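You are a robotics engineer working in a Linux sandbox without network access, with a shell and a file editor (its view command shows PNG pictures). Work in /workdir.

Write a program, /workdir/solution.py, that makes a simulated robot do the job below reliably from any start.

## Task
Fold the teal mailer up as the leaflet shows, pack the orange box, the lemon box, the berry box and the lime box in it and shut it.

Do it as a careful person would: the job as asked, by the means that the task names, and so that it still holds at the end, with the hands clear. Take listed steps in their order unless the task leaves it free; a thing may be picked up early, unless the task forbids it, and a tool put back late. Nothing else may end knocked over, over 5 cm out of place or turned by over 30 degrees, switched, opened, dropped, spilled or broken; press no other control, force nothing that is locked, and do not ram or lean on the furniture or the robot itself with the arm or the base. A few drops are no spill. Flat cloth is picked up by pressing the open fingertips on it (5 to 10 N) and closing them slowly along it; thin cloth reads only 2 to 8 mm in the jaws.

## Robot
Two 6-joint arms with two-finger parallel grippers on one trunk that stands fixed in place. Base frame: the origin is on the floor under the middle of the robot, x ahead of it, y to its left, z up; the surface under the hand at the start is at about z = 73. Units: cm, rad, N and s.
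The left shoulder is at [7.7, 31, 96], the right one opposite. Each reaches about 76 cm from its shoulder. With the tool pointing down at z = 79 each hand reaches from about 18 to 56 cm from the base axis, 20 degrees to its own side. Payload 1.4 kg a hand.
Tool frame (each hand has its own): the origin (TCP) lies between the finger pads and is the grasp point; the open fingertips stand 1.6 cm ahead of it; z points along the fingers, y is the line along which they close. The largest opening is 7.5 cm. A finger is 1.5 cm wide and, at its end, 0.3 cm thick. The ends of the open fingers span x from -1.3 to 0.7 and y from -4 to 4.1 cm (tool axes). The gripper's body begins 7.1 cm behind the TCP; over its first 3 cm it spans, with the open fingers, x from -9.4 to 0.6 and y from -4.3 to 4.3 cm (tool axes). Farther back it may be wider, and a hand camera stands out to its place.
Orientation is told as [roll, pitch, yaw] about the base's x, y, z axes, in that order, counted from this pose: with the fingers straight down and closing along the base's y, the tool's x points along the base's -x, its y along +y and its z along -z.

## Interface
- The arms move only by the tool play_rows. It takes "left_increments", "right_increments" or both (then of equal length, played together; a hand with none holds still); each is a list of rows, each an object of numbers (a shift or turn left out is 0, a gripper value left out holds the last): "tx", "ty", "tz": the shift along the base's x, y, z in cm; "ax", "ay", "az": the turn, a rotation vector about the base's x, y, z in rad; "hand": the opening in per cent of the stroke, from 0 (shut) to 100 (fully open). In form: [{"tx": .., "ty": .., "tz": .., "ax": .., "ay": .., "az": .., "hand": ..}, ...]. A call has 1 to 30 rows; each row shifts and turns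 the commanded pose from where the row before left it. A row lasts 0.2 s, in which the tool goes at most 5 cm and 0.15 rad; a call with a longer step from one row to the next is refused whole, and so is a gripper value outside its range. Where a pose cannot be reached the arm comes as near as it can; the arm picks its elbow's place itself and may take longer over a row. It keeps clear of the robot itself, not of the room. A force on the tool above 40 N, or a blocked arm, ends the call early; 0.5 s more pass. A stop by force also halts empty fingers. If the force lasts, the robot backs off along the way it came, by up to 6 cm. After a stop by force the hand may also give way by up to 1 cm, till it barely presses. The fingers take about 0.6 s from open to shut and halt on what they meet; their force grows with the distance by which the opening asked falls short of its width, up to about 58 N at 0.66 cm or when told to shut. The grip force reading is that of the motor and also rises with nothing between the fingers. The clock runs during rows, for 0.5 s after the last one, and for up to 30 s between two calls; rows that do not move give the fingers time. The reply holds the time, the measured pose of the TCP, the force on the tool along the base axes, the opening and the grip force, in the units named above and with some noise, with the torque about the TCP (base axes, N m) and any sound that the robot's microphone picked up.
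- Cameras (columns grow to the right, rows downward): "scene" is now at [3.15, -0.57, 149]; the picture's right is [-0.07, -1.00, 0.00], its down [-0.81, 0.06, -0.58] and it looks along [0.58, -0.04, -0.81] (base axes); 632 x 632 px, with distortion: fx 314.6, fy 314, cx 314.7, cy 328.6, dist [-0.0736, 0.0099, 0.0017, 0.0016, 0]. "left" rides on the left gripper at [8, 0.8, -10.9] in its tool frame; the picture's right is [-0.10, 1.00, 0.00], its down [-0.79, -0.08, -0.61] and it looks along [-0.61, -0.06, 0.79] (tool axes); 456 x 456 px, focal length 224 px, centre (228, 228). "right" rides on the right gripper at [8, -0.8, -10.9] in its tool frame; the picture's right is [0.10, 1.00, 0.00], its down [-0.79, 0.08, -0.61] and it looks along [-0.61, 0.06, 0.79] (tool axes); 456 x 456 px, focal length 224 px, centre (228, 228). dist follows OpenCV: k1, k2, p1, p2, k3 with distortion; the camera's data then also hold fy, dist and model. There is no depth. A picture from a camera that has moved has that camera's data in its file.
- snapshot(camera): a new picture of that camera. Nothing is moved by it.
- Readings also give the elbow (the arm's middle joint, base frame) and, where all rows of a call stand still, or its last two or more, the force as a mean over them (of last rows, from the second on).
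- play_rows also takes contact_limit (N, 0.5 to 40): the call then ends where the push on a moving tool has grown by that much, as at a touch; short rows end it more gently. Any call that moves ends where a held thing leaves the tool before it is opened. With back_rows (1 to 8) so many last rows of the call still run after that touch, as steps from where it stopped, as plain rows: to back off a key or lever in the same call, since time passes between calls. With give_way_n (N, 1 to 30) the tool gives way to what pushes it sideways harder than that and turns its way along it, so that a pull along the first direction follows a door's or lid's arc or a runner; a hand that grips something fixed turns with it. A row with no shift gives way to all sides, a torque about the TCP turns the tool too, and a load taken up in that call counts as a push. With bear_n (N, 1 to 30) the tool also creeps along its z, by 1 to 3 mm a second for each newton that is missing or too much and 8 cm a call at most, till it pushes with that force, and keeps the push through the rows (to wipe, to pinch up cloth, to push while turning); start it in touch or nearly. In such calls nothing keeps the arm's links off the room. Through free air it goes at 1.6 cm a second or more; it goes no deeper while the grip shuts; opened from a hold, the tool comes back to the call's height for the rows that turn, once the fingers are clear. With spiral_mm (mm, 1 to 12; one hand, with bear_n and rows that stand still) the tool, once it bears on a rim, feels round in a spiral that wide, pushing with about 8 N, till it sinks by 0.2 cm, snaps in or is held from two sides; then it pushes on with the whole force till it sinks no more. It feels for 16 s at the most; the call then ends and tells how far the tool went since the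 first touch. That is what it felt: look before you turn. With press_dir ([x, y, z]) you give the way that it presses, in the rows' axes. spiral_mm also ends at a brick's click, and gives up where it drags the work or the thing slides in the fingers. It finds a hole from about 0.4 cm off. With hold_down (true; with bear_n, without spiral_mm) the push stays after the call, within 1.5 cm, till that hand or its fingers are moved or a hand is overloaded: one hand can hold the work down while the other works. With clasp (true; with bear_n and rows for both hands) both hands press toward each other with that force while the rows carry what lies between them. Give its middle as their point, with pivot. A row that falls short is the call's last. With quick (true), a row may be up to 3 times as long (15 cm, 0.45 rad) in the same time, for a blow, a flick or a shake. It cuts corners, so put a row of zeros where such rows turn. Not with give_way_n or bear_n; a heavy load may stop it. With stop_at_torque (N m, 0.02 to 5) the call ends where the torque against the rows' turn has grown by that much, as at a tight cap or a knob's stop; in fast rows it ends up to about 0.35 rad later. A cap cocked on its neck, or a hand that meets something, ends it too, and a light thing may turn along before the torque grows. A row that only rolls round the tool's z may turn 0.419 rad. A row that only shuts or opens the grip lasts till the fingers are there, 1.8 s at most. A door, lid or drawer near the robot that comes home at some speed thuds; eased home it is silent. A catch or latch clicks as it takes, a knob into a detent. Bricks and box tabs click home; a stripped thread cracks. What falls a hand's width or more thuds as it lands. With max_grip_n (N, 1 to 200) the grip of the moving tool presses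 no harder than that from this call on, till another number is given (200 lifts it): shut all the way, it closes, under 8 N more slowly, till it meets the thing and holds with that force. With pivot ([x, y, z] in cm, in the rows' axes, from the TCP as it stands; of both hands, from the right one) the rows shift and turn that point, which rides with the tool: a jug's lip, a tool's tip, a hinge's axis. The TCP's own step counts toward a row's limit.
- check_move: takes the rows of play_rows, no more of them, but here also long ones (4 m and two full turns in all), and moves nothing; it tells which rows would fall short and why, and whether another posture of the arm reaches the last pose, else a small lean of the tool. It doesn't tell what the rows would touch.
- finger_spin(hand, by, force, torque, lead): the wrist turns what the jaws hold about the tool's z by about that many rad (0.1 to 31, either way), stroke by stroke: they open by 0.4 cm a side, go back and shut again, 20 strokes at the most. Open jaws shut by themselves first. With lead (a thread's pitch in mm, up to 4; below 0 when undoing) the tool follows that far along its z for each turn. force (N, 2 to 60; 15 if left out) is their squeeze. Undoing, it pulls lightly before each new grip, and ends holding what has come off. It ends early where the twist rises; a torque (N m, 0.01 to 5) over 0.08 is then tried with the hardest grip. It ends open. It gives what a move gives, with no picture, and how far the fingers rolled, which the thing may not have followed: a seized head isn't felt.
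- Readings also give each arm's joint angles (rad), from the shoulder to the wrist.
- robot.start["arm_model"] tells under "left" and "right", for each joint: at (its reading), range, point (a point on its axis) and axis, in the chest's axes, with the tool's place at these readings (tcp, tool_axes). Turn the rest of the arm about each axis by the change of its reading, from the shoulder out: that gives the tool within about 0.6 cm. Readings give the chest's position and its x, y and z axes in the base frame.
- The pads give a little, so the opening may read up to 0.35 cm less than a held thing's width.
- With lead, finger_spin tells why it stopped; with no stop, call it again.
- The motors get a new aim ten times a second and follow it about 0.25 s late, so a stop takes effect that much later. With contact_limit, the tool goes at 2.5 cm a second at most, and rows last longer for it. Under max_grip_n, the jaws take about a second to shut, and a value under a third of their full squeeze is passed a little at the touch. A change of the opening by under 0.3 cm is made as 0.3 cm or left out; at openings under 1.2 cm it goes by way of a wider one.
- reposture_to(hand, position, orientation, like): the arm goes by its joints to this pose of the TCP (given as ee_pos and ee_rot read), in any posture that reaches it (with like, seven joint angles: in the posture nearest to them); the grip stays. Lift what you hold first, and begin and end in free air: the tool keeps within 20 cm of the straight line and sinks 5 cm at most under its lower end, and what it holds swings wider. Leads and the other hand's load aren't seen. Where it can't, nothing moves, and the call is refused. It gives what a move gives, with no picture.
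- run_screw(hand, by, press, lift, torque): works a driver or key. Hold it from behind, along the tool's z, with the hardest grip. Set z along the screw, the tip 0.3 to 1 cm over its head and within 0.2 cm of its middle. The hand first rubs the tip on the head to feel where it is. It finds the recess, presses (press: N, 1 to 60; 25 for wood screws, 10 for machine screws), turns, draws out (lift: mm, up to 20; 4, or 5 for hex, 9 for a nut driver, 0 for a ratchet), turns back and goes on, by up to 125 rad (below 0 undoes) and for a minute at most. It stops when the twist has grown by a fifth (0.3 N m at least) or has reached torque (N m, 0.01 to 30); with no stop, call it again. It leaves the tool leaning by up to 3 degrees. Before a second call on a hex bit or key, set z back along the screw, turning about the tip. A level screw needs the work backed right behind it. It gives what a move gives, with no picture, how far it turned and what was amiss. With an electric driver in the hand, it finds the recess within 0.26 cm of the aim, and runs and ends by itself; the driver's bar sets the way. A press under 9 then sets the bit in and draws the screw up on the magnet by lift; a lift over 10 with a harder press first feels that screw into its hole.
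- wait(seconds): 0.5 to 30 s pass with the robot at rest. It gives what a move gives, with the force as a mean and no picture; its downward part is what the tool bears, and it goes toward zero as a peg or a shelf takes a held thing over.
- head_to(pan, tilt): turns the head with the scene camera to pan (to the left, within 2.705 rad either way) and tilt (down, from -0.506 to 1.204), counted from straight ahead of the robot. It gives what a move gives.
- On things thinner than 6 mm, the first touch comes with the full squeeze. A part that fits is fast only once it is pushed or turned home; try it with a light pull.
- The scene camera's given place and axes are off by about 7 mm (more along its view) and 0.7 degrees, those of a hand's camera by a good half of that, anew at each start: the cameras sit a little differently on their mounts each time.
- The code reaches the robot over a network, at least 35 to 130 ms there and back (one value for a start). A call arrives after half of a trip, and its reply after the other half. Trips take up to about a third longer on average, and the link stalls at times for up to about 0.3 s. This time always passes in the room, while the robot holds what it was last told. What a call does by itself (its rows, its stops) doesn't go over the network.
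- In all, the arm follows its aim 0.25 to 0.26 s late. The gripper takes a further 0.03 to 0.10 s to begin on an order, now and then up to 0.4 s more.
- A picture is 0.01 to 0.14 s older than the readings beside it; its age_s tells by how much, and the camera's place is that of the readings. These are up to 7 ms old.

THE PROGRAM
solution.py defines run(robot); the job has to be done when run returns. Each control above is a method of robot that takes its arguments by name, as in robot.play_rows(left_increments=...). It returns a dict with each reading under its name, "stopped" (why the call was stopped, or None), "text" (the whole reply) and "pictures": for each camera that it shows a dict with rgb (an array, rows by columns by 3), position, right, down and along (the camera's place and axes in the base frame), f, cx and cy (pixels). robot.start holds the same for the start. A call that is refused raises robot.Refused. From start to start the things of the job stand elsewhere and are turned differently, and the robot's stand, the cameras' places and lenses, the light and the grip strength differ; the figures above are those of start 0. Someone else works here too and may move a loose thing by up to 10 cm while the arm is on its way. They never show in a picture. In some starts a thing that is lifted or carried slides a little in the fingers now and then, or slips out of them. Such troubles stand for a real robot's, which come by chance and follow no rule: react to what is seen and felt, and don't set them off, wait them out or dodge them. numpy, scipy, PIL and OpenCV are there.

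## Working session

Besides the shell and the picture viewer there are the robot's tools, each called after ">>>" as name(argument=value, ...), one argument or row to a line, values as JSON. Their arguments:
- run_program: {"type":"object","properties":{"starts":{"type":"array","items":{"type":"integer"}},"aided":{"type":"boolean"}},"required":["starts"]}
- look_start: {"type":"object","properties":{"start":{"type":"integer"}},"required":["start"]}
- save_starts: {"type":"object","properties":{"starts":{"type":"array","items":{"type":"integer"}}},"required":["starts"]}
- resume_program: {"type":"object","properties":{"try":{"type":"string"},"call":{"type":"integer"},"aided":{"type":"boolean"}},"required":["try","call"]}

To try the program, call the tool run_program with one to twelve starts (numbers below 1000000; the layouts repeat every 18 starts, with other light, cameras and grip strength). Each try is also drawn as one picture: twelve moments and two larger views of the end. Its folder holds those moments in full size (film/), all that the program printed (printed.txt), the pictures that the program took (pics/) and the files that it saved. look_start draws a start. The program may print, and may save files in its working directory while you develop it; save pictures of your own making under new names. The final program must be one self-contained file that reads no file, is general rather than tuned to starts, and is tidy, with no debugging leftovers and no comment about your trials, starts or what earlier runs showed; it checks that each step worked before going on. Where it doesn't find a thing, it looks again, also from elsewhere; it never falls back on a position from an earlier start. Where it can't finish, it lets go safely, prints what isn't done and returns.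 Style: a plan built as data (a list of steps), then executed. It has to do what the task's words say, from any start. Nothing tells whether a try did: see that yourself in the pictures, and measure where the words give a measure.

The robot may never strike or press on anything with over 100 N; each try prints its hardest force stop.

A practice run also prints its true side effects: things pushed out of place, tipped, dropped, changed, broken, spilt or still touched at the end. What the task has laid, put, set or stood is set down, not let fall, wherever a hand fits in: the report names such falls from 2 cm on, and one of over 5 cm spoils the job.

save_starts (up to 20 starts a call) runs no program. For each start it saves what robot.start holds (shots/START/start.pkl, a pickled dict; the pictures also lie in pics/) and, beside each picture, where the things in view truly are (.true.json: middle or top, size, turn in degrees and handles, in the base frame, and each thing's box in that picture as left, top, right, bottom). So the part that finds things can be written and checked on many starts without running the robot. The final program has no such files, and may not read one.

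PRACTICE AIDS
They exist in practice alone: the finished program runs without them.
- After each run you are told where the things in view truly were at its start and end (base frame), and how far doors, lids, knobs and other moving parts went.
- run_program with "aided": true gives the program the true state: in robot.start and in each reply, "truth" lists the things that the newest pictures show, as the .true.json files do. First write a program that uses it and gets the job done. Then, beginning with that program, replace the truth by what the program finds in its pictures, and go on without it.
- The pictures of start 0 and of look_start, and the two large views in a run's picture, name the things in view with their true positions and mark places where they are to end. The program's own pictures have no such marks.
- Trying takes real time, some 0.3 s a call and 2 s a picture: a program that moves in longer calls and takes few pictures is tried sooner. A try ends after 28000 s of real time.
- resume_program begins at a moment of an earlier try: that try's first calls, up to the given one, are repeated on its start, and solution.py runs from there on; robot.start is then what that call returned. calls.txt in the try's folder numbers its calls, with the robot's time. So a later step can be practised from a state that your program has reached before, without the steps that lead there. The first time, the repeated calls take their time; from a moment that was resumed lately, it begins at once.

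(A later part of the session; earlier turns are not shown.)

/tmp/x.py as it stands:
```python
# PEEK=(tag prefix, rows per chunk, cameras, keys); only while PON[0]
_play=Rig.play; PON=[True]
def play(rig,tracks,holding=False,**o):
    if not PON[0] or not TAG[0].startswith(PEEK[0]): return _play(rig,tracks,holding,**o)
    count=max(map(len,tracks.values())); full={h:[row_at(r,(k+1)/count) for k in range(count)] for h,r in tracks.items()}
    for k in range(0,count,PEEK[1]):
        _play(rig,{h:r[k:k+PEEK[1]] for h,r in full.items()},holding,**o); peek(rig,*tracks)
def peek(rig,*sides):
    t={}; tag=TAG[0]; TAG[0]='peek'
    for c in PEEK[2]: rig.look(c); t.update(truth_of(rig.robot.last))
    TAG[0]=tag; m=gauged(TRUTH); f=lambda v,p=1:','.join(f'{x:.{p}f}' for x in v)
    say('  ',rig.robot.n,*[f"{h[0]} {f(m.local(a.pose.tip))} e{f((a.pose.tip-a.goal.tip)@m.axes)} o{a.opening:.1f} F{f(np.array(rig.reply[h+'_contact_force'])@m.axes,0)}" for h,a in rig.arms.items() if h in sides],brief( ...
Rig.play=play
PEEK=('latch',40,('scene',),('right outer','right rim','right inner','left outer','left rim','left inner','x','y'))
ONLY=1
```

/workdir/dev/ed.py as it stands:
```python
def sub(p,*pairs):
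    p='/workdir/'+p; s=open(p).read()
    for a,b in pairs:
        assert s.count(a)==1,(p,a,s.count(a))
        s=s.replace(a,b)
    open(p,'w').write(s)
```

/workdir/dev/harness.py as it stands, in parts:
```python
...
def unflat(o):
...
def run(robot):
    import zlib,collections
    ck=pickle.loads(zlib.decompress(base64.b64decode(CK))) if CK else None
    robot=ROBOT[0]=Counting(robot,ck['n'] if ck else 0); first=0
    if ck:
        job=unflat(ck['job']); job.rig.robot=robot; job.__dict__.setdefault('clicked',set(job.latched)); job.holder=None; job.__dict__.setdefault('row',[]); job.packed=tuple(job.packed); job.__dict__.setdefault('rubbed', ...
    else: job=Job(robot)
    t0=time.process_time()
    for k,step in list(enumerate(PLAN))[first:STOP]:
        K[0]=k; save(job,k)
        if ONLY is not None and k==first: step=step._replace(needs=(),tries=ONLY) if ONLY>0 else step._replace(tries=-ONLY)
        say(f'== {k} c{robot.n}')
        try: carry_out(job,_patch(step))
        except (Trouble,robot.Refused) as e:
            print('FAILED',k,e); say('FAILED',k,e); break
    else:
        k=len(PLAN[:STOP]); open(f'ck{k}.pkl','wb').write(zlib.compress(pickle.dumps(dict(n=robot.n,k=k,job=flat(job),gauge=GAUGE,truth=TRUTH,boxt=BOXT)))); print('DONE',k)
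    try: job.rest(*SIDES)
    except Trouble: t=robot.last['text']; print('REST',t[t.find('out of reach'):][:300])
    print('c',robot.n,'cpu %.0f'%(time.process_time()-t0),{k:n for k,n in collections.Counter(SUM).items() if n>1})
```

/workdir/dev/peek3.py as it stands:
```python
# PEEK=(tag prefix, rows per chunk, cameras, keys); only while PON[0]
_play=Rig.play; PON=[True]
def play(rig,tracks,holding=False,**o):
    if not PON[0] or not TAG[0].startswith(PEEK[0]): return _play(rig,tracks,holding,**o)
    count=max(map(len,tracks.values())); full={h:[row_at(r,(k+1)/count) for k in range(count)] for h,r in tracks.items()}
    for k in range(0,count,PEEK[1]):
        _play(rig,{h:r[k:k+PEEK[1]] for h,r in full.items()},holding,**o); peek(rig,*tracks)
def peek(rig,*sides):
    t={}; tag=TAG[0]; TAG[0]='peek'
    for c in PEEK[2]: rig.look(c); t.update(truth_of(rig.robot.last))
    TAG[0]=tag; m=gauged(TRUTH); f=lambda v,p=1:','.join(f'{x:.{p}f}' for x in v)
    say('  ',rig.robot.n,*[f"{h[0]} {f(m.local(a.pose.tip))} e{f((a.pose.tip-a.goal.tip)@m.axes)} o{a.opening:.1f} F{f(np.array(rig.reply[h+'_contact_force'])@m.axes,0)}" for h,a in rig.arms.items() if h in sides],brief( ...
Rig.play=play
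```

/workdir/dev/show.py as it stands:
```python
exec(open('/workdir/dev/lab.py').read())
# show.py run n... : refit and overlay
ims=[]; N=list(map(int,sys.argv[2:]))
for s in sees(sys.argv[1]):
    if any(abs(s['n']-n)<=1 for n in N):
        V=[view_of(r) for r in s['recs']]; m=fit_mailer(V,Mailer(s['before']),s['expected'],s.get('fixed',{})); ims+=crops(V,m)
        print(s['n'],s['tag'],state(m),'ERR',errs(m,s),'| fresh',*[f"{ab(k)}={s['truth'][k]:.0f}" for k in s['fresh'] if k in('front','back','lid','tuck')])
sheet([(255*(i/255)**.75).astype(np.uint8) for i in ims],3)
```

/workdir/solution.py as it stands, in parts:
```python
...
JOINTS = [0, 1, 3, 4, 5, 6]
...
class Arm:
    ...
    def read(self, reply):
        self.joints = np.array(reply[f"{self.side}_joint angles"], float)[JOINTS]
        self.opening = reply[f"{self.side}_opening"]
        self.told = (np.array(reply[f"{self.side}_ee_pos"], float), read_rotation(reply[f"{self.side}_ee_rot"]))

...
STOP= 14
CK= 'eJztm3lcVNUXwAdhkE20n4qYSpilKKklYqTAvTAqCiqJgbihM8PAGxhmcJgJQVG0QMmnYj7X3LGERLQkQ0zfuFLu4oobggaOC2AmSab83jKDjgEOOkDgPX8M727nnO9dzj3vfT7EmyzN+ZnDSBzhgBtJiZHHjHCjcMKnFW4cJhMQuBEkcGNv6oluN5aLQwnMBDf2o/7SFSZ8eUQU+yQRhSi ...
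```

```bash
cd /workdir && cut -c1-200 runs/133_start24/log.txt | grep -A22 " r 17"
```

```text
   481 r 17.2,-0.8,0.3 e0.3,0.3,-0.0 o0.0 F1,0,-0 rr=2 ri=19 x=41.3 y=-0.8
   483 r 14.7,-0.9,3.4 e0.1,0.1,0.4 o0.0 F2,2,-1 ro=16 rr=10 ri=31 x=41.3 y=-0.8
   485 r 12.2,-0.7,6.0 e0.0,-0.1,0.3 o0.0 F1,2,-2 ro=48 rr=8 ri=26 x=41.3 y=-0.8
   487 r 8.1,-0.7,7.2 e-0.1,-0.2,0.3 o0.0 F1,3,-1 ro=84 rr=6 ri=24 x=41.3 y=-0.8
   489 r 8.6,-0.6,6.6 e-0.3,-0.0,0.6 o2.2 F-1,3,-1 ro=87 rr=5 ri=22 x=41.3 y=-0.8
   491 r 8.0,-0.7,5.8 e-0.1,-0.1,0.4 o3.2 F1,1,0 ro=90 rr=14 ri=37 x=41.3 y=-0.8
   493 r 7.4,-0.7,4.9 e0.1,-0.1,0.2 o2.8 F2,-1,1 ro=90 rr=51 ri=44 x=41.3 y=-0.8
   495 r 6.6,-0.3,4.0 e-0.1,0.3,0.4 o3.1 F2,-2,1 ro=90 rr=76 ri=42 x=41.3 y=-0.8
   497 r 6.9,-0.2,2.5 e0.0,0.4,0.5 o2.4 F2,-2,3 ro=90 rr=97 ri=49 x=41.3 y=-0.8
   499 r 7.0,0.3,0.3 e-0.1,-0.3,-0.3 o2.7 F1,-2,2 ro=90 rr=100 ri=56 x=41.4 y=-0.8
   501 r 7.2,0.5,1.3 e0.0,-0.1,0.1 o2.4 F1,0,-3 ro=89 rr=100 ri=54 x=41.4 y=-0.8
   503 r 8.0,0.5,1.6 e0.2,-0.0,0.4 o0.6 F-1,2,-0 ro=90 rr=74 ri=106 x=41.4 y=-0.8
   505 r 8.0,0.6,1.7 e0.1,-0.0,0.4 o0.6 F0,1,-0 ro=90 rr=74 ri=106 x=41.4 y=-0.8
     heard 506 click
   507 r 8.2,-0.3,0.4 e0.3,-0.9,-0.9 o0.7 F-2,3,14 ro=90 rr=90 ri=91 x=41.4 y=-0.8
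   509 r 7.2,0.7,0.7 e-0.1,0.1,-0.0 o2.4 F1,-1,0 ro=89 rr=89 ri=90 x=41.4 y=-0.8
   511 r 7.7,-3.8,9.1 e-0.1,-0.1,0.2 o2.4 F-1,3,1 ro=89 rr=89 ri=90 x=41.4 y=-0.8
   513 l -5.6,-4.0,9.4 e-0.1,0.2,0.1 o0.0 F0,3,-1 ro=89 rr=89 ri=90 x=41.5 y=-0.9
   515 l -19.2,-2.3,16.4 e-0.1,0.4,0.1 o7.5 F1,0,-1 ro=89 rr=89 ri=90 x=41.5 y=-0.9
   517 r 20.2,-2.6,16.6 e0.2,0.3,0.2 o7.5 F-1,1,-2 ro=89 rr=89 x=41.5 y=-0.9
     -> front=94 back=90 lid=-3 tuck=2 lfe=84 lbe=89 rfe=92 rbe=93 ro=86 rr=88 ri=88 rw=-2 x=41.4 y=-0.5 yaw=-90 ERR lbe+5
   522 l -41.7,-13.7,26.2 e-0.1,0.5,0.2 o7.5 F-1,-1,-2 r 40.6,-14.3,25.9 e0.2,0.3,-0.1 o7.5 F-0,-1,-2 x=41.5 y=-0.9
```

```bash
cd /workdir && cat > dev/mk.sh <<'E'
#!/bin/sh
# mk.sh STOP [run_dir:step|cN ...] ; STOP = None, index, or -n for n steps on; extra code in $EXTRA
cd /workdir
cat src/[a-y]_*.py dev/rec.py dev/harness.py > solution.py
[ -n "$EXTRA" ] && cat $EXTRA >> solution.py
python3 - "$@" >> solution.py <<'P'
import sys,base64,glob,pickle,zlib
a=sys.argv; print('CHEAT=0'); print('STOP=',a[1]); C=[]
for x in a[2:]:
    r,k=x.split(':'); f=glob.glob(f'runs/{r}/ck{k}.pkl')[0]; b=open(f,'rb').read()
    C.append(base64.b64encode(b).decode()); print(f,'call',pickle.loads(zlib.decompress(b))['n'],file=sys.stderr)
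print('CK=',repr(C))
P
python3 -m py_compile solution.py
E
cat > /tmp/e.py <<'E'
exec(open('/workdir/dev/ed.py').read())
sub('dev/harness.py',('''    ck=pickle.loads(zlib.decompress(base64.b64decode(CK))) if CK else None
''','''    global STOP
    cks=[pickle.loads(zlib.decompress(base64.b64decode(c))) for c in CK]
    ck=min(cks,key=lambda c:sum(abs(a.joints-np.array(robot.start[h+'_joint angles'])[JOINTS]).sum() for h,a in unflat(c['job']).rig.arms.items())) if CK else None
    if ck and STOP and STOP<0: STOP=ck['k']-STOP
'''))
E
python3 /tmp/e.py; EXTRA=/tmp/x.py sh dev/mk.sh -1 129_start22:c366 129_start26:c545 127_start20:c396
```

```text
runs/129_start22/ckc366.pkl call 366
runs/129_start26/ckc545.pkl call 545
runs/127_start20/ckc396.pkl call 396
```

>>> resume_program(
  try="129_start22",
  call=366,
  aided=true,
)

```text
start 22: the program ran to its end; ended at 829 s after 75 calls; force stops 0; side effects: none; picture: runs/134_start22/film.png
truly, at the start (base frame, cm): teal mailer middle [41.3, -4.6, 73.1], turned -123.0 degrees; orange box middle [55.4, 28.7, 73.9], turned 22.0 degrees; teal mailer inside top [41.6, -4.9, 73.2], turned -123.0 degrees; lemon box middle [58.5, -27.0, 73.9], turned -8.0 degrees; berry box middle [67.8, 20.0, 73.9], turned -137.0 degrees; lime box middle [64.4, -16.7, 74.0], turned -178.0 degrees; flask cup middle [52.5, -60.0, 89.6], turned -90.0 degrees; flask casing middle [52.5, -60.0, 80.5], turned -90.0 degrees; cracked liner middle [54.5, -44.0, 81.7], turned 90.0 degrees; ring burr middle [48.5, 63.5, 74.3], turned -120.0 degrees; mill crank middle [54.0, 55.3, 76.1], turned -90.0 degrees; domed thumb nut middle [60.0, 52.0, 75.0], turned 90.0 degrees; tray middle [51.5, -84.0, 74.5], turned -90.0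 degrees; teal mailer right inner wall middle [32.4, -18.2, 73.1], turned to -0.0 degrees (shut 90.0, open 0.0); parts board middle [60.0, 55.0, 74.1], turned -90.0 degrees; setting wheel middle [60.0, 58.3, 74.4], turned 90.0 degrees
truly, at the end (base frame, cm): teal mailer middle [39.6, 2.1, 73.1], turned -83.0 degrees; orange box middle [55.4, 28.7, 73.9], turned 22.0 degrees; teal mailer inside top [40.0, 2.1, 73.2], turned -83.0 degrees; lemon box middle [58.5, -27.0, 73.9], turned -8.0 degrees; berry box middle [37.5, 30.6, 73.9], turned 178.0 degrees; lime box middle [36.0, -28.1, 73.9], turned 179.0 degrees; flask cup middle [52.5, -60.0, 89.6], turned -90.0 degrees; cracked liner middle [54.5, -44.0, 81.7], turned 90.0 degrees; teal mailer left inner wall middle [37.5, 18.1, 73.1], turned to 0.2 degrees (shut 90.0, open 0.0); teal mailer left lid wing middle [43.6, 11.9, 83.0], turned to 0.1 degrees (shut 90.0, open 0.0); teal mailer left wall top middle [37.9, 15.5, 73.1], turned to -0.3 degrees (shut 90.0, open 0.0); flask casing middle [52.5, -60.0, 80.5], turned -90.0 degrees; mill crank middle [54.0, 55.3, 76.1], turned -90.0 degrees; teal mailer left outer wall middle [38.2, 12.8, 73.1], turned to 0.4 degrees (shut 90.0, open 0.0); teal mailer left front ear middle [35.7, 9.6, 75.5], turned to 91.5 degrees (shut 90.0, open 0.0); teal mailer left back ear middle [41.4, 10.9, 75.5], turned to 76.4 degrees (shut 90.0, open 0.0)
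truly, parts that move: teal mailer right inner wall turns from 90 (shut) to 0 (open) degrees: -0 at the start, -0.1 to 107.9 on the way, 89.9 at the end; teal mailer right wall top turns from 90 (shut) to 0 (open) degrees: -0 at the start, -0.1 to 90.6 on the way, 89.3 at the end; teal mailer right back ear turns from 90 (shut) to 0 (open) degrees: 0 at the start, -7.5 to 143.3 on the way, 89.4 at the end; teal mailer right outer wall turns from 90 (shut) to 0 (open) degrees: -0 at the start, -0.2 to 91 on the way, 89.4 at the end; teal mailer right lid wing turns from 90 (shut) to 0 (open) degrees: 0 at the start, -20.2 to 43 on the way, 0.7 at the end; teal mailer left front ear turns from 90 (shut) to 0 (open) degrees: -0 at the start, -2.2 to 155 on the way, 91.5 at the end; teal mailer front wall turns from 90 (shut) to 0 (open) degrees: -0 at the start, -0 to 136.4 on the way, 87.8 at the end; teal mailer left outer wall turns from 90 (shut) to 0 (open) degrees: -0 at the start, -2.4 to 1 on the way, 0.4 at the end
DONE 14
c 441 cpu 7 {}
```

>>> resume_program(
  try="129_start26",
  call=545,
  aided=true,
)

```text
start 26: the program ran to its end; ended at 1122 s after 72 calls; force stops 0; side effects: none; picture: runs/135_start26/film.png
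truly, at the start (base frame, cm): teal mailer middle [36.9, 8.8, 73.1], turned -57.0 degrees; orange box middle [42.0, 25.7, 74.1], turned -125.0 degrees; teal mailer inside top [37.2, 9.0, 73.2], turned -57.0 degrees; lemon box middle [47.0, -19.9, 73.9], turned -121.0 degrees; berry box middle [53.1, 21.5, 74.1], turned -150.0 degrees; lime box middle [59.1, -20.2, 73.9], turned 76.0 degrees; flask cup middle [42.5, -60.0, 89.6], turned -90.0 degrees; cracked liner middle [44.5, -44.0, 81.7], turned 90.0 degrees; teal mailer left wall top middle [29.6, 20.2, 73.1], turned to 0.0 degrees (shut 90.0, open 0.0); teal mailer left outer wall middle [31.1, 17.9, 73.1], turned to 0.0 degrees (shut 90.0, open 0.0); teal mailer left inner wall middle [28.2, 22.5, 73.1], turned to 0.0 degrees (shut 90.0, open 0.0); teal mailer left back ear middle [37.5, 21.3, 73.1], turned to 0.1 degrees (shut 90.0, open 0.0); flask casing middle [42.5, -60.0, 80.5], turned -90.0 degrees; teal mailer left front ear middle [25.3, 13.5, 73.1], turned to -0.0 degrees (shut 90.0, open 0.0); teal mailer left lid wing middle [44.4, 24.6, 73.1], turned to -0.0 degrees (shut 90.0, open 0.0); teal mailer back wall middle [43.1, 12.8, 73.1], turned to -0.0 degrees (shut 90.0, open 0.0)
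truly, at the end (base frame, cm): teal mailer middle [41.2, 2.5, 73.1], turned -91.0 degrees; orange box middle [37.1, 30.7, 73.9], turned -180.0 degrees; teal mailer inside top [41.6, 2.5, 73.2], turned -91.0 degrees; lemon box middle [37.4, -27.0, 73.9], turned -180.0 degrees; berry box middle [36.9, 37.3, 73.9], turned -180.0 degrees; lime box middle [38.0, -33.7, 73.9], turned 0.0 degrees; cracked liner middle [44.5, -44.0, 81.7], turned 90.0 degrees; flask cup middle [42.5, -60.0, 89.6], turned -90.0 degrees; flask casing middle [42.5, -60.0, 80.5], turned -90.0 degrees; mill crank middle [44.0, 55.3, 76.1], turned -90.0 degrees; domed thumb nut middle [50.0, 52.0, 75.0], turned 90.0 degrees; ring burr middle [38.5, 63.5, 74.3], turned -120.0 degrees; parts board middle [50.0, 55.0, 74.1], turned -90.0 degrees; teal mailer left lid wing middle [46.4, 11.7, 83.0], turned to 0.3 degrees (shut 90.0, open 0.0); mill spindle middle [56.0, 58.5, 80.0], turned 90.0 degrees; teal mailer left wall top middle [41.4, 10.6, 78.1], turned to 90.7 degrees (shut 90.0, open 0.0)
truly, parts that move: teal mailer left wall top turns from 90 (shut) to 0 (open) degrees: 0 at the start, -1 to 101.7 on the way, 90.7 at the end; teal mailer left outer wall turns from 90 (shut) to 0 (open) degrees: 0 at the start, -0.2 to 90.5 on the way, 89.4 at the end; teal mailer left inner wall turns from 90 (shut) to 0 (open) degrees: 0 at the start, 0 to 107.4 on the way, 88.5 at the end; teal mailer left back ear turns from 90 (shut) to 0 (open) degrees: 0.1 at the start, 0.1 to 89.5 on the way, 89.4 at the end; teal mailer left front ear turns from 90 (shut) to 0 (open) degrees: -0 at the start, -0 to 109.2 on the way, 89.4 at the end; teal mailer left lid wing turns from 90 (shut) to 0 (open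) degrees: -0 at the start, -0 to 0.3 on the way, 0.3 at the end; teal mailer back wall turns from 90 (shut) to 0 (open) degrees: -0 at the start, -0 to 89.3 on the way, 89.3 at the end; teal mailer right lid wing turns from 90 (shut) to 0 (open) degrees: 0.8 at the start, 0.8 to 0.8 on the way, 0.8 at the end
DONE 15
c 617 cpu 6 {}
```

>>> resume_program(
  try="127_start20",
  call=396,
  aided=true,
)

```text
start 20: the program ran to its end; ended at 823 s after 75 calls; force stops 0; side effects: none; picture: runs/136_start20/film.png
truly, at the start (base frame, cm): teal mailer middle [41.1, 15.0, 73.1], turned -100.0 degrees; orange box middle [40.6, 33.1, 74.1], turned -78.0 degrees; teal mailer inside top [41.5, 14.9, 73.2], turned -100.0 degrees; lemon box middle [56.2, -17.9, 73.9], turned -141.0 degrees; berry box middle [54.0, 40.4, 73.9], turned -19.0 degrees; lime box middle [45.2, -16.0, 73.9], turned -7.0 degrees; teal mailer right front ear middle [32.3, 6.2, 73.1], turned to 0.0 degrees (shut 90.0, open 0.0); teal mailer right inner wall middle [38.4, -1.0, 73.1], turned to -0.0 degrees (shut 90.0, open 0.0); teal mailer right wall top middle [38.8, 1.6, 73.1], turned to -0.0 degrees (shut 90.0, open 0.0); teal mailer left front ear middle [35.7, 26.2, 73.1], turned to -0.0 degrees (shut 90.0, open 0.0); teal mailer right outer wall middle [39.3, 4.3, 73.1], turned to 0.0 degrees (shut 90.0, open 0.0); teal mailer front wall middle [33.8, 16.2, 73.1], turned to 0.0 degrees (shut 90.0, open 0.0); teal mailer left outer wall middle [42.9, 25.6, 73.1], turned to -0.0 degrees (shut 90.0, open 0.0); teal mailer left wall top middle [43.4, 28.3, 73.1], turned to -0.0 degrees (shut 90.0, open 0.0); teal mailer left inner wall middle [43.8, 30.9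, 73.1], turned to 0.0 degrees (shut 90.0, open 0.0); teal mailer right back ear middle [46.5, 3.8, 73.1], turned to 0.0 degrees (shut 90.0, open 0.0)
truly, at the end (base frame, cm): teal mailer middle [42.0, 2.2, 73.1], turned -85.0 degrees; orange box middle [55.7, 31.6, 73.9], turned 0.0 degrees; teal mailer inside top [42.4, 2.2, 73.2], turned -85.0 degrees; lemon box middle [39.3, -26.2, 73.9], turned -180.0 degrees; berry box middle [54.0, 40.4, 73.9], turned -19.0 degrees; lime box middle [50.5, -26.1, 73.9], turned 0.0 degrees; flask cup middle [47.5, -55.0, 89.6], turned -90.0 degrees; cracked liner middle [49.5, -39.0, 81.7], turned 90.0 degrees; flask casing middle [47.5, -55.0, 80.5], turned -90.0 degrees; teal mailer left inner wall middle [40.6, 18.3, 73.1], turned to 0.4 degrees (shut 90.0, open 0.0); mill crank middle [49.0, 60.3, 76.1], turned -90.0 degrees; teal mailer left lid wing middle [46.4, 11.9, 83.0], turned to 0.3 degrees (shut 90.0, open 0.0); teal mailer left wall top middle [40.8, 15.7, 73.1], turned to -0.5 degrees (shut 90.0, open 0.0); domed thumb nut middle [55.0, 57.0, 75.0], turned 90.0 degrees; ring burr middle [43.5, 68.5, 74.3], turned -120.0 degrees; teal mailer left front ear middle [38.4, 10.0, 75.5], turned to 88.5 degrees (shut 90.0, open 0.0)
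truly, parts that move: teal mailer right front ear turns from 90 (shut) to 0 (open) degrees: 0 at the start, 0 to 90.2 on the way, 89.4 at the end; teal mailer right inner wall turns from 90 (shut) to 0 (open) degrees: -0 at the start, -0 to 109.2 on the way, 89 at the end; teal mailer right wall top turns from 90 (shut) to 0 (open) degrees: -0 at the start, -0 to 91.5 on the way, 90.2 at the end; teal mailer left front ear turns from 90 (shut) to 0 (open) degrees: -0 at the start, -0 to 88.5 on the way, 88.5 at the end; teal mailer right outer wall turns from 90 (shut) to 0 (open) degrees: 0 at the start, 0 to 90.5 on the way, 89.4 at the end; teal mailer front wall turns from 90 (shut) to 0 (open) degrees: 0 at the start, 0 to 87.9 on the way, 87.9 at the end; teal mailer left outer wall turns from 90 (shut) to 0 (open) degrees: -0 at the start, -0 to 0.3 on the way, 0.2 at the end; teal mailer left wall top turns from 90 (shut) to 0 (open) degrees: -0 at the start, -0.5 to -0 on the way, -0.5 at the end
DONE 14
c 471 cpu 7 {}
```

```bash
cd /workdir && for r in 134 135 136; do echo $r; cut -c1-100 runs/${r}_*/log.txt | grep -E -A14 " [rl] -?1[67]\.[0-9],-?[01]" | head -15; done
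```

```text
134
   391 r 17.3,-1.1,0.1 e0.4,0.1,-0.2 o0.0 F1,2,0 rr=2 ri=20 x=39.5 y=2.2
   393 r 14.9,-1.3,3.0 e0.1,-0.2,-0.0 o0.0 F2,3,-2 ro=18 rr=8 ri=28 x=39.5 y=2.2
   395 r 12.2,-1.0,5.7 e-0.1,-0.3,0.1 o0.0 F2,3,-1 ro=50 rr=7 ri=26 x=39.5 y=2.2
   397 r 8.2,-1.0,6.9 e-0.2,-0.4,0.0 o0.0 F1,1,-1 ro=86 rr=6 ri=24 x=39.5 y=2.2
   399 r 8.7,-1.0,6.2 e-0.3,-0.3,0.2 o2.2 F1,1,-0 ro=88 rr=4 ri=23 x=39.5 y=2.2
   401 r 8.0,-1.0,5.4 e-0.1,-0.3,0.1 o3.2 F1,2,1 ro=91 rr=17 ri=39 x=39.5 y=2.2
   403 r 7.5,-0.9,4.9 e0.0,-0.2,0.1 o2.6 F0,-1,2 ro=90 rr=53 ri=45 x=39.5 y=2.2
   405 r 6.9,-0.6,3.9 e0.0,0.1,0.2 o2.9 F1,-2,2 ro=88 rr=75 ri=47 x=39.5 y=2.2
   407 r 7.1,-0.4,2.3 e-0.0,0.3,0.3 o2.6 F1,-1,2 ro=89 rr=85 ri=63 x=39.5 y=2.2
   409 r 7.1,0.3,0.4 e-0.2,-0.3,-0.1 o2.6 F-1,-1,1 ro=90 rr=87 ri=71 x=39.5 y=2.2
   411 r 7.1,0.3,1.2 e-0.2,-0.3,-0.2 o2.6 F-0,-0,-2 ro=89 rr=86 ri=69 x=39.5 y=2.2
   413 r 7.2,0.5,1.6 e-0.1,-0.0,0.2 o2.6 F-1,0,-1 ro=89 rr=86 ri=68 x=39.5 y=2.2
   415 r 7.1,0.5,1.5 e-0.1,-0.0,0.1 o2.6 F0,-3,1 ro=89 rr=86 ri=68 x=39.5 y=2.2
   417 r 7.1,0.6,1.5 e-0.2,0.0,0.1 o2.6 F0,-3,1 ro=89 rr=86 ri=67 x=39.5 y=2.2
   419 r 8.1,0.7,1.5 e0.0,0.1,0.1 o0.6 F-2,1,-2 ro=90 rr=72 ri=108 x=39.5 y=2.2
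135
   567 l -17.4,-0.8,0.0 e-0.2,0.0,-0.3 o0.0 F-3,3,-1 ro=89 rr=92 ri=87 li=19 x=41.1 y=2.4
   569 l -15.1,-0.9,3.1 e-0.1,-0.1,0.0 o0.0 F-2,2,-2 ro=89 rr=92 ri=87 lo=15 lr=9 li=31 x=41.1 y=2.4
   571 l -12.6,-0.5,5.7 e-0.1,-0.0,0.0 o0.0 F-1,1,-2 ro=89 rr=92 ri=87 lo=46 lr=7 li=28 x=41.1 y=2.4
   573 l -8.5,-0.5,6.9 e0.0,-0.1,0.1 o0.0 F-1,3,-2 ro=89 rr=92 ri=87 lo=83 lr=5 li=25 x=41.1 y=2.4
   575 l -9.1,-0.5,6.3 e0.2,-0.1,0.2 o2.2 F0,2,-1 ro=89 rr=92 ri=87 lo=85 lr=4 li=24 x=41.1 y=2.4
   577 l -8.3,-0.7,5.3 e0.1,-0.2,-0.0 o3.2 F-1,1,1 ro=89 rr=92 ri=87 lo=90 lr=18 li=40 x=41.1 y=2.4
   579 l -7.6,-0.3,5.0 e0.1,0.2,0.3 o2.6 F-0,-1,1 ro=89 rr=92 ri=87 lo=88 lr=60 li=41 x=41.1 y=2.4
   581 l -7.1,-0.2,3.8 e-0.0,0.3,0.2 o2.9 F-1,-2,1 ro=89 rr=92 ri=87 lo=86 lr=80 li=46 x=41.1 y=2.4
   583 l -7.0,0.0,2.4 e0.3,0.5,0.4 o2.6 F-0,-1,2 ro=89 rr=92 ri=87 lo=89 lr=100 li=47 x=41.1 y=2.4
   585 l -7.3,0.7,0.3 e0.2,-0.1,-0.2 o2.6 F1,-2,3 ro=89 rr=92 ri=87 lo=90 lr=102 li=57 x=41.1 y=2.4
   587 l -7.2,0.7,1.1 e0.3,-0.0,-0.2 o2.6 F1,-1,-1 ro=89 rr=92 ri=87 lo=89 lr=100 li=54 x=41.1 y=2.4
   589 l -7.2,1.2,1.8 e0.3,0.4,0.5 o2.6 F2,2,-1 ro=89 rr=92 ri=87 lo=89 lr=100 li=52 x=41.1 y=2.4
   591 l -7.4,1.1,1.6 e0.1,0.3,0.3 o2.6 F-0,-1,2 ro=89 rr=92 ri=87 lo=89 lr=100 li=53 x=41.1 y=2.4
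   593 l -7.5,1.0,1.4 e-0.1,0.2,0.1 o2.6 F-0,-1,3 ro=89 rr=92 ri=87 lo=89 lr=101 li=57 x=41.1 y=2.4
   595 l -8.1,1.0,1.6 e0.1,0.3,0.3 o0.6 F2,2,-1 ro=89 rr=92 ri=87 lo=90 lr=73 li=107 x=41.1 y=2.4
136
   421 r 17.4,-0.9,0.4 e0.3,0.2,0.1 o0.0 F2,2,-1 rr=3 ri=19 x=41.8 y=2.4
   423 r 15.1,-1.1,3.3 e0.2,0.1,0.3 o0.0 F1,3,-1 ro=18 rr=9 ri=26 x=41.8 y=2.4
   425 r 12.4,-0.7,6.1 e0.1,-0.0,0.5 o0.0 F2,2,-2 ro=48 rr=8 ri=25 x=41.8 y=2.3
   427 r 8.5,-0.5,7.2 e0.1,0.0,0.4 o0.0 F1,2,-0 ro=82 rr=6 ri=22 x=41.8 y=2.3
   429 r 9.0,-0.7,6.5 e-0.0,-0.2,0.4 o2.2 F1,3,-1 ro=85 rr=5 ri=21 x=41.8 y=2.3
   431 r 8.3,-0.9,5.8 e0.0,-0.3,0.4 o3.1 F1,2,1 ro=90 rr=13 ri=32 x=41.8 y=2.3
   433 r 7.6,-0.8,5.3 e0.1,-0.1,0.6 o2.8 F1,-3,1 ro=90 rr=49 ri=37 x=41.9 y=2.3
   435 r 7.1,-0.3,4.4 e0.2,0.4,0.8 o3.1 F1,-2,2 ro=89 rr=77 ri=35 x=41.9 y=2.3
   437 r 7.1,0.0,3.0 e-0.0,0.8,1.0 o2.4 F1,-1,2 ro=88 rr=89 ri=54 x=41.9 y=2.3
   439 r 7.2,0.5,0.3 e-0.2,-0.1,-0.2 o2.7 F0,-2,2 ro=89 rr=91 ri=67 x=41.9 y=2.3
   441 r 7.1,0.7,1.9 e-0.2,0.2,0.6 o2.7 F-0,-1,-0 ro=89 rr=89 ri=61 x=41.9 y=2.3
   443 r 7.0,0.8,1.9 e-0.3,0.2,0.6 o2.6 F0,-1,2 ro=88 rr=88 ri=61 x=41.9 y=2.3
   445 r 7.3,0.9,1.5 e-0.0,0.3,0.2 o2.6 F0,-1,2 ro=89 rr=91 ri=63 x=41.9 y=2.3
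   447 r 7.2,0.7,1.3 e-0.1,0.2,0.0 o2.6 F-1,1,1 ro=89 rr=91 ri=64 x=41.9 y=2.3
   449 r 8.1,0.7,1.3 e0.0,0.2,-0.1 o0.6 F-2,2,-1 ro=90 rr=71 ri=109 x=41.9 y=2.3
```

```bash
cd /workdir && awk '/^== 3/{p=1} /^== 4/{p=0} /^== 15/{p=1} p' runs/129_start19/log.txt | cut -c1-200 | head -50; echo; cut -c1-230 runs/129_start21/log.txt
```

```text
== 3 c118
== 15 c637
[c637 t1217] park
[c650 t1238] park
[c662 t1258] park
[c675 t1278] park
[c687 t1298] park
[c700 t1318] park
[c713 t1340] park
[c726 t1359] park
[c739 t1381] park
[c751 t1402] park
[c764 t1422] park
[c777 t1442] park
FAILED 15 could not move the boxes aside

== 0 c0
[c0 t0] survey
cal [(261, 0.06), (210, 0.18), (158, 0.15), (200, 0.17), (129, 0.13), (176, 0.15)] -0.2 [0.4 0.1 0. ]
== 1 c16
[c16 t30] park
[c36 t73] park
[c56 t107] slide first
     STOP 64 stopped in row 12 (left hand): the force on the tool passed  ([51.29, 12.21, 74.64], [0.7, 0.0, -0.2], 0.0) ([43.06, -8.05, 74.94], [-2.2, 0.8, 2.2], 0.0)
     !! c64 a move was cut short: stopped in row 12 (left hand): the for 
     -> front=6 tuck=-4 lr=-4 li=-4 rfe=18 rbe=29 ro=16 rr=5 ri=2 x=41.1 y=-0.9 yaw=-83 ERR lr-4 li-4 rfe+18 rbe+29 ro+16 rr+5 x+0.6 y-3.2 yaw+8.7
[c72 t132] slide first
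     -> front=1 tuck=0 lr=-1 li=-1 rfe=1 rbe=5 ro=-1 rr=0 x=43.6 y=5.8 yaw=-96 ERR 
[c85 t151] slide first
     -> tuck=-2 rbe=2 x=41.6 y=1.4 yaw=-89 ERR 
== 2 c98
[c98 t171] survey
cal [(261, 0.06), (209, 0.23), (157, 0.19), (200, 0.21), (130, 0.12), (178, 0.23), (259, 0.1), (151, 0.31), (206, 0.32), (264, 0.12), (165, 0.17), (209, 0.18), (268, 0.2)] -0.1 [ 0.4 -0.2  0. ]
== 3 c116
== 4 c116
[c116 t206] lift_edge front
  o7.50 z-0.20 a0  o6.84 z-0.26 a0  o6.78 z-0.39 a15  o3.98 z-0.94 a2  o7.50 z-0.02 a2     -> front=4 tuck=0 lr=0 li=0 rbe=1 x=41.1 ERR 
[c131 t236] lift_edge front
  o7.48 z-0.21 a2  o6.69 z-0.27 a2  o6.47 z-0.38 a17  o6.34 z-0.44 a29     STOP 141 stopped in row 3 (right hand): the force on the tool passed  ([34.66, -1.61, 76.25], [-0.3, -0.3, 1.1], 5.94)
     !! c141 a move was cut short: stopped in row 3 (right hand): the for 
     -> front=10 lfe=1 rfe=2 rw=-2 ERR 
[c148 t260] lift_edge front
  o7.48 z-0.24 a10  o6.42 z-0.18 a10  o6.16 z-0.35 a22  o5.74 z-0.44 a34  o5.08 z-0.61 a46  o7.48 z0.13 a23     -> front=22 ERR 
== 5 c166
[c166 t291] slide flat
     -> front=27 lfe=-1 rfe=-0 x=36.3 y=1.9 yaw=-89 ERR 
[c179 t311] lift_edge right wing
  o7.48 z-0.50 a0  o6.67 z-0.48 a0  o6.60 z-0.70 a13  o6.27 z-0.61 a28  o5.65 z-0.68 a41  o7.50 z-0.11 a21     -> rbe=4 rw=24 ERR 
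== 6 c196
[c196 t341] raise_back
     -> back=85 lid=0 lfe=1 lbe=2 rbe=-2 rw=20 yaw=-86 ERR 
== 7 c229
== 8 c229
[c229 t416] slide upright
     -> front=23 back=81 tuck=-2 lfe=3 rfe=2 rbe=1 rw=22 x=41.8 y=1.7 yaw=-89 ERR 
== 9 c241
[c241 t434] crease_front
     -> front=45 lbe=-1 x=43.1 y=1.4 yaw=-82 ERR 
[c262 t481] slide upright
     -> back=79 lbe=3 x=42.3 y=2.0 yaw=-88 ERR lfe+4
[c273 t497] crease_front
     -> front=92 lfe=9 lbe=1 ERR lfe+18 rfe+12
== 10 c295
[c295 t542] crease_ears right
     -> front=75 back=74 tuck=2 lfe=-8 lo=3 lr=-4 li=-2 rfe=-10 rbe=89 rw=23 ERR lr-4
[c321 t618] crease_ears right
     -> front=72 back=73 rfe=-10 rbe=89 ERR lr-4
[c341 t672] slide upright
     -> front=74 x=41.7 y=2.0 yaw=-90 ERR lr-4
[c354 t695] crease_ears right
     -> front=70 back=73 lbe=0 rfe=-9 rbe=91 ro=2 ERR lr-4
[c373 t748] crease_ears right
     -> front=72 back=73 tuck=1 rfe=-11 rbe=92 ri=-2 ERR lr-4 rbe+5
FAILED 10 could not fold the right ears in
```

```bash
cd /workdir && python3 dev/show.py 129_start21 262 295 321; for s in 19 22 24 25 26; do grep -A1 -E "crease_front|crease_ears" runs/129_start$s/log.txt | grep -v '^--' | cut -c1-150; echo; done
```

```text
262 crease_front front=45 back=80 lfe=3 rw=22 ERR  | fresh
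295 crease_front front=92 back=79 lfe=9 rfe=4 rw=21 ERR lfe+18 rfe+12 | fresh
321 crease_ears right front=75 back=74 lfe=-8 lr=-4 rfe=-10 rbe=89 rw=23 ERR lr-4 | fresh
[c284 t513] crease_front
     -> front=45 x=42.5 yaw=-82 ERR lbe+4
[c318 t576] crease_front
     -> front=94 tuck=0 lfe=-13 rfe=4 ERR rfe+14
[c337 t620] crease_ears right
     -> front=76 back=77 tuck=-2 lfe=-9 lw=-2 rfe=-12 rbe=86 rr=-0 ri=-0 x=42.8 ERR 
[c378 t723] crease_ears right
     -> front=80 back=75 lbe=-2 rfe=86 rbe=84 ERR 
[c400 t778] crease_ears left
     -> front=80 back=72 tuck=2 lfe=89 lbe=86 rfe=88 ERR 

[c199 t386] crease_front
     -> front=87 lid=-3 tuck=5 lfe=-4 yaw=-87 ERR 
[c221 t431] crease_ears right
     -> front=75 back=76 tuck=8 lfe=-2 rfe=91 rbe=86 ERR 
[c251 t513] crease_ears left
     -> front=74 back=71 lid=-1 tuck=4 lfe=92 lbe=79 rfe=93 rbe=83 ERR 

[c250 t483] crease_front
     -> front=45 tuck=2 lfe=0 lw=3 rbe=-0 x=43.6 yaw=-82 ERR 
[c284 t549] crease_front
     -> front=86 tuck=3 lfe=-7 lr=0 li=0 rbe=4 ERR lbe+5 rfe+8
[c306 t597] crease_ears right
     -> front=81 back=74 lbe=1 rfe=90 rbe=88 ERR 
[c334 t678] crease_ears left
     -> front=82 back=74 lfe=90 lbe=86 rbe=86 ERR 

[c212 t402] crease_front
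     -> front=45 lid=-4 tuck=5 lfe=0 rfe=2 rbe=-3 rw=20 x=42.6 yaw=-83 ERR 
[c245 t466] crease_front
     -> front=88 lfe=-11 ERR rfe+10
[c267 t511] crease_ears right
     -> front=82 back=76 rfe=89 rbe=85 ERR 
[c294 t589] crease_ears left
     -> front=81 back=78 lfe=94 lbe=86 rfe=87 ERR 

[c268 t495] crease_front
     -> front=45 lfe=0 rfe=2 rbe=0 rr=1 ri=1 rw=21 x=43.1 yaw=-83 ERR li-5
[c301 t556] crease_front
     -> front=94 rfe=4 ERR li-5 rfe+6
[c322 t600] crease_ears right
     -> front=79 back=77 lfe=-1 lr=-1 li=-4 rfe=89 rbe=86 rw=19 ERR 
[c351 t680] crease_ears left
     -> front=80 back=78 lfe=93 lbe=84 ERR li-5
```

View /tmp/g.png

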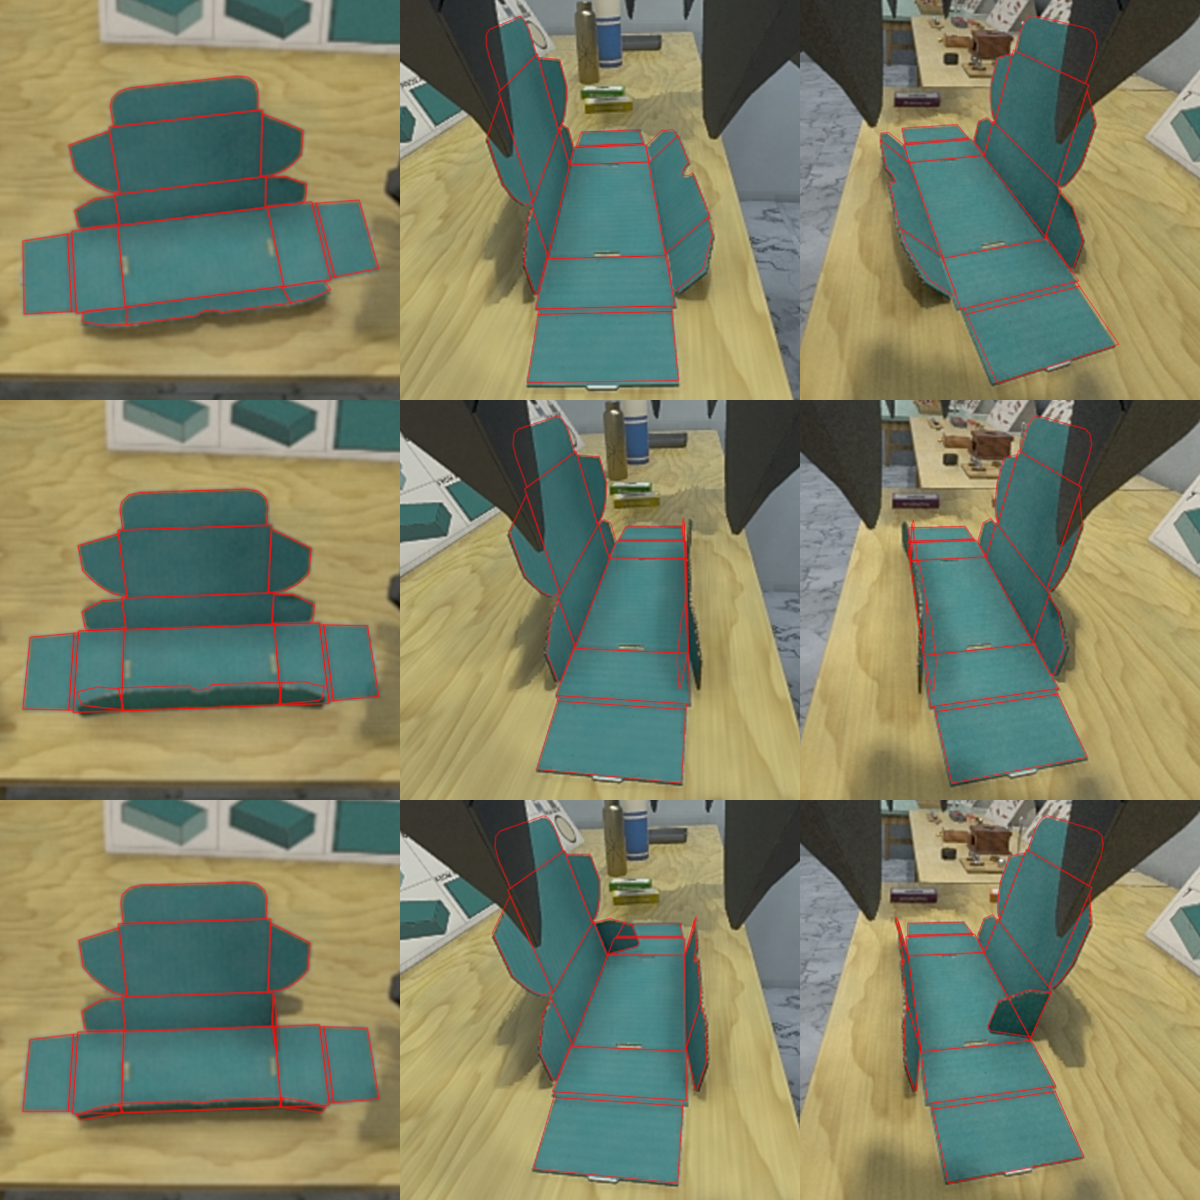

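```bash
cd /workdir && for s in 4 12 20 23; do grep -A1 -E "crease_front" runs/127_start$s/log.txt | grep -v '^--' | cut -c1-120; done; cat dev/peek3.py > /tmp/x.py && cat >> /tmp/x.py <<'E'
PEEK=('crease_front',4,('scene',),('front','right front ear','left front ear','x','y','yaw','tilt'))
ONLY=2
E
EXTRA=/tmp/x.py sh dev/mk.sh -1 129_start21:c241
```

```text
[c216 t373] crease_front
     -> front=85 tuck=-1 lfe=-0 lbe=2 rfe=3 x=42.1 yaw=-87 ERR 
[c277 t486] crease_front
     -> front=88 lfe=-3 lw=-1 rr=0 ri=-0 x=42.1 yaw=-86 ERR rfe+4
[c227 t398] crease_front
     -> front=88 tuck=2 lfe=-5 rbe=-0 x=42.1 yaw=-87 ERR rfe+8
[c199 t350] crease_front
     -> front=93 lbe=-1 ro=2 ERR lfe+6runs/129_start21/ckc241.pkl call 241
```

>>> resume_program(
  try="129_start21",
  call=241,
  aided=true,
)

```text
start 21: the program ran to its end; ended at 554 s after 150 calls; force stops 2, the hardest at 40 N; side effects: none; picture: runs/137_start21/film.png
truly, at the start (base frame, cm): teal mailer middle [43.3, -1.9, 73.1], turned -56.0 degrees; orange box middle [56.4, 30.5, 73.9], turned -11.0 degrees; teal mailer inside top [43.6, -1.7, 73.2], turned -56.0 degrees; lemon box middle [47.3, -26.7, 73.9], turned -168.0 degrees; berry box middle [69.2, 22.3, 73.9], turned 143.0 degrees; lime box middle [60.7, -21.5, 73.9], turned -82.0 degrees; teal mailer left inner wall middle [34.2, 11.5, 73.1], turned to -0.0 degrees (shut 90.0, open 0.0); teal mailer left wall top middle [35.7, 9.3, 73.1], turned to -0.0 degrees (shut 90.0, open 0.0); teal mailer left outer wall middle [37.2, 7.1, 73.1], turned to -0.0 degrees (shut 90.0, open 0.0); teal mailer left back ear middle [43.6, 10.6, 73.1], turned to 0.0 degrees (shut 90.0, open 0.0); teal mailer left front ear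 middle [31.6, 2.5, 73.1], turned to -0.0 degrees (shut 90.0, open 0.0); teal mailer left lid wing middle [50.4, 14.1, 73.1], turned to 0.0 degrees (shut 90.0, open 0.0); teal mailer back wall middle [49.4, 2.3, 73.1], turned to -0.0 degrees (shut 90.0, open 0.0); teal mailer front wall middle [37.2, -6.0, 73.1], turned to 0.0 degrees (shut 90.0, open 0.0); teal mailer lid middle [55.4, 6.3, 73.1], turned to -0.0 degrees (shut 90.0, open 0.0); flask cup middle [52.5, -60.0, 89.6], turned -90.0 degrees
truly, at the end (base frame, cm): teal mailer middle [42.9, 1.5, 73.1], turned -81.0 degrees; orange box middle [56.4, 30.5, 73.9], turned -11.0 degrees; teal mailer inside top [43.3, 1.6, 73.2], turned -81.0 degrees; lemon box middle [47.3, -26.7, 73.9], turned -168.0 degrees; berry box middle [38.3, 30.9, 73.9], turned -180.0 degrees; lime box middle [49.6, -33.7, 73.9], turned 180.0 degrees; flask cup middle [52.5, -60.0, 89.6], turned -90.0 degrees; cracked liner middle [54.5, -44.0, 81.7], turned 90.0 degrees; flask casing middle [52.5, -60.0, 80.5], turned -90.0 degrees; teal mailer left inner wall middle [40.3, 17.5, 73.1], turned to 0.1 degrees (shut 90.0, open 0.0); mill crank middle [54.0, 55.3, 76.1], turned -90.0 degrees; teal mailer left lid wing middle [48.0, 11.7, 82.9], turned to 0.1 degrees (shut 90.0, open 0.0); ring burr middle [48.5, 63.5, 74.3], turned -120.0 degrees; teal mailer left wall top middle [40.7, 14.8, 73.1], turned to -0.1 degrees (shut 90.0, open 0.0); teal mailer left front ear middle [36.1, 10.6, 75.4], turned to -6.1 degrees (shut 90.0, open 0.0); teal mailer right front ear middle [39.4, -9.4, 75.4], turned to -6.1 degrees (shut 90.0, open 0.0)
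truly, parts that move: teal mailer left inner wall turns from 90 (shut) to 0 (open) degrees: -0 at the start, -0 to 0.8 on the way, 0.1 at the end; teal mailer left wall top turns from 90 (shut) to 0 (open) degrees: -0 at the start, -0.8 to 0.3 on the way, -0.1 at the end; teal mailer left outer wall turns from 90 (shut) to 0 (open) degrees: -0 at the start, -0.1 to 0.4 on the way, 0 at the end; teal mailer left back ear turns from 90 (shut) to 0 (open) degrees: 0 at the start, -6.4 to 0.1 on the way, -1.1 at the end; teal mailer left front ear turns from 90 (shut) to 0 (open) degrees: -0 at the start, -17.6 to 0.3 on the way, -6.1 at the end; teal mailer left lid wing turns from 90 (shut) to 0 (open) degrees: 0 at the start, -0.3 to 0.1 on the way, 0.1 at the end; teal mailer back wall turns from 90 (shut) to 0 (open) degrees: -0 at the start, -0.1 to 143 on the way, 79.5 at the end; teal mailer front wall turns from 90 (shut) to 0 (open) degrees: 0 at the start, 0 to 145.3 on the way, 86.4 at the end
DONE 10
c 391 cpu 10 {'crease_front': 2}
```

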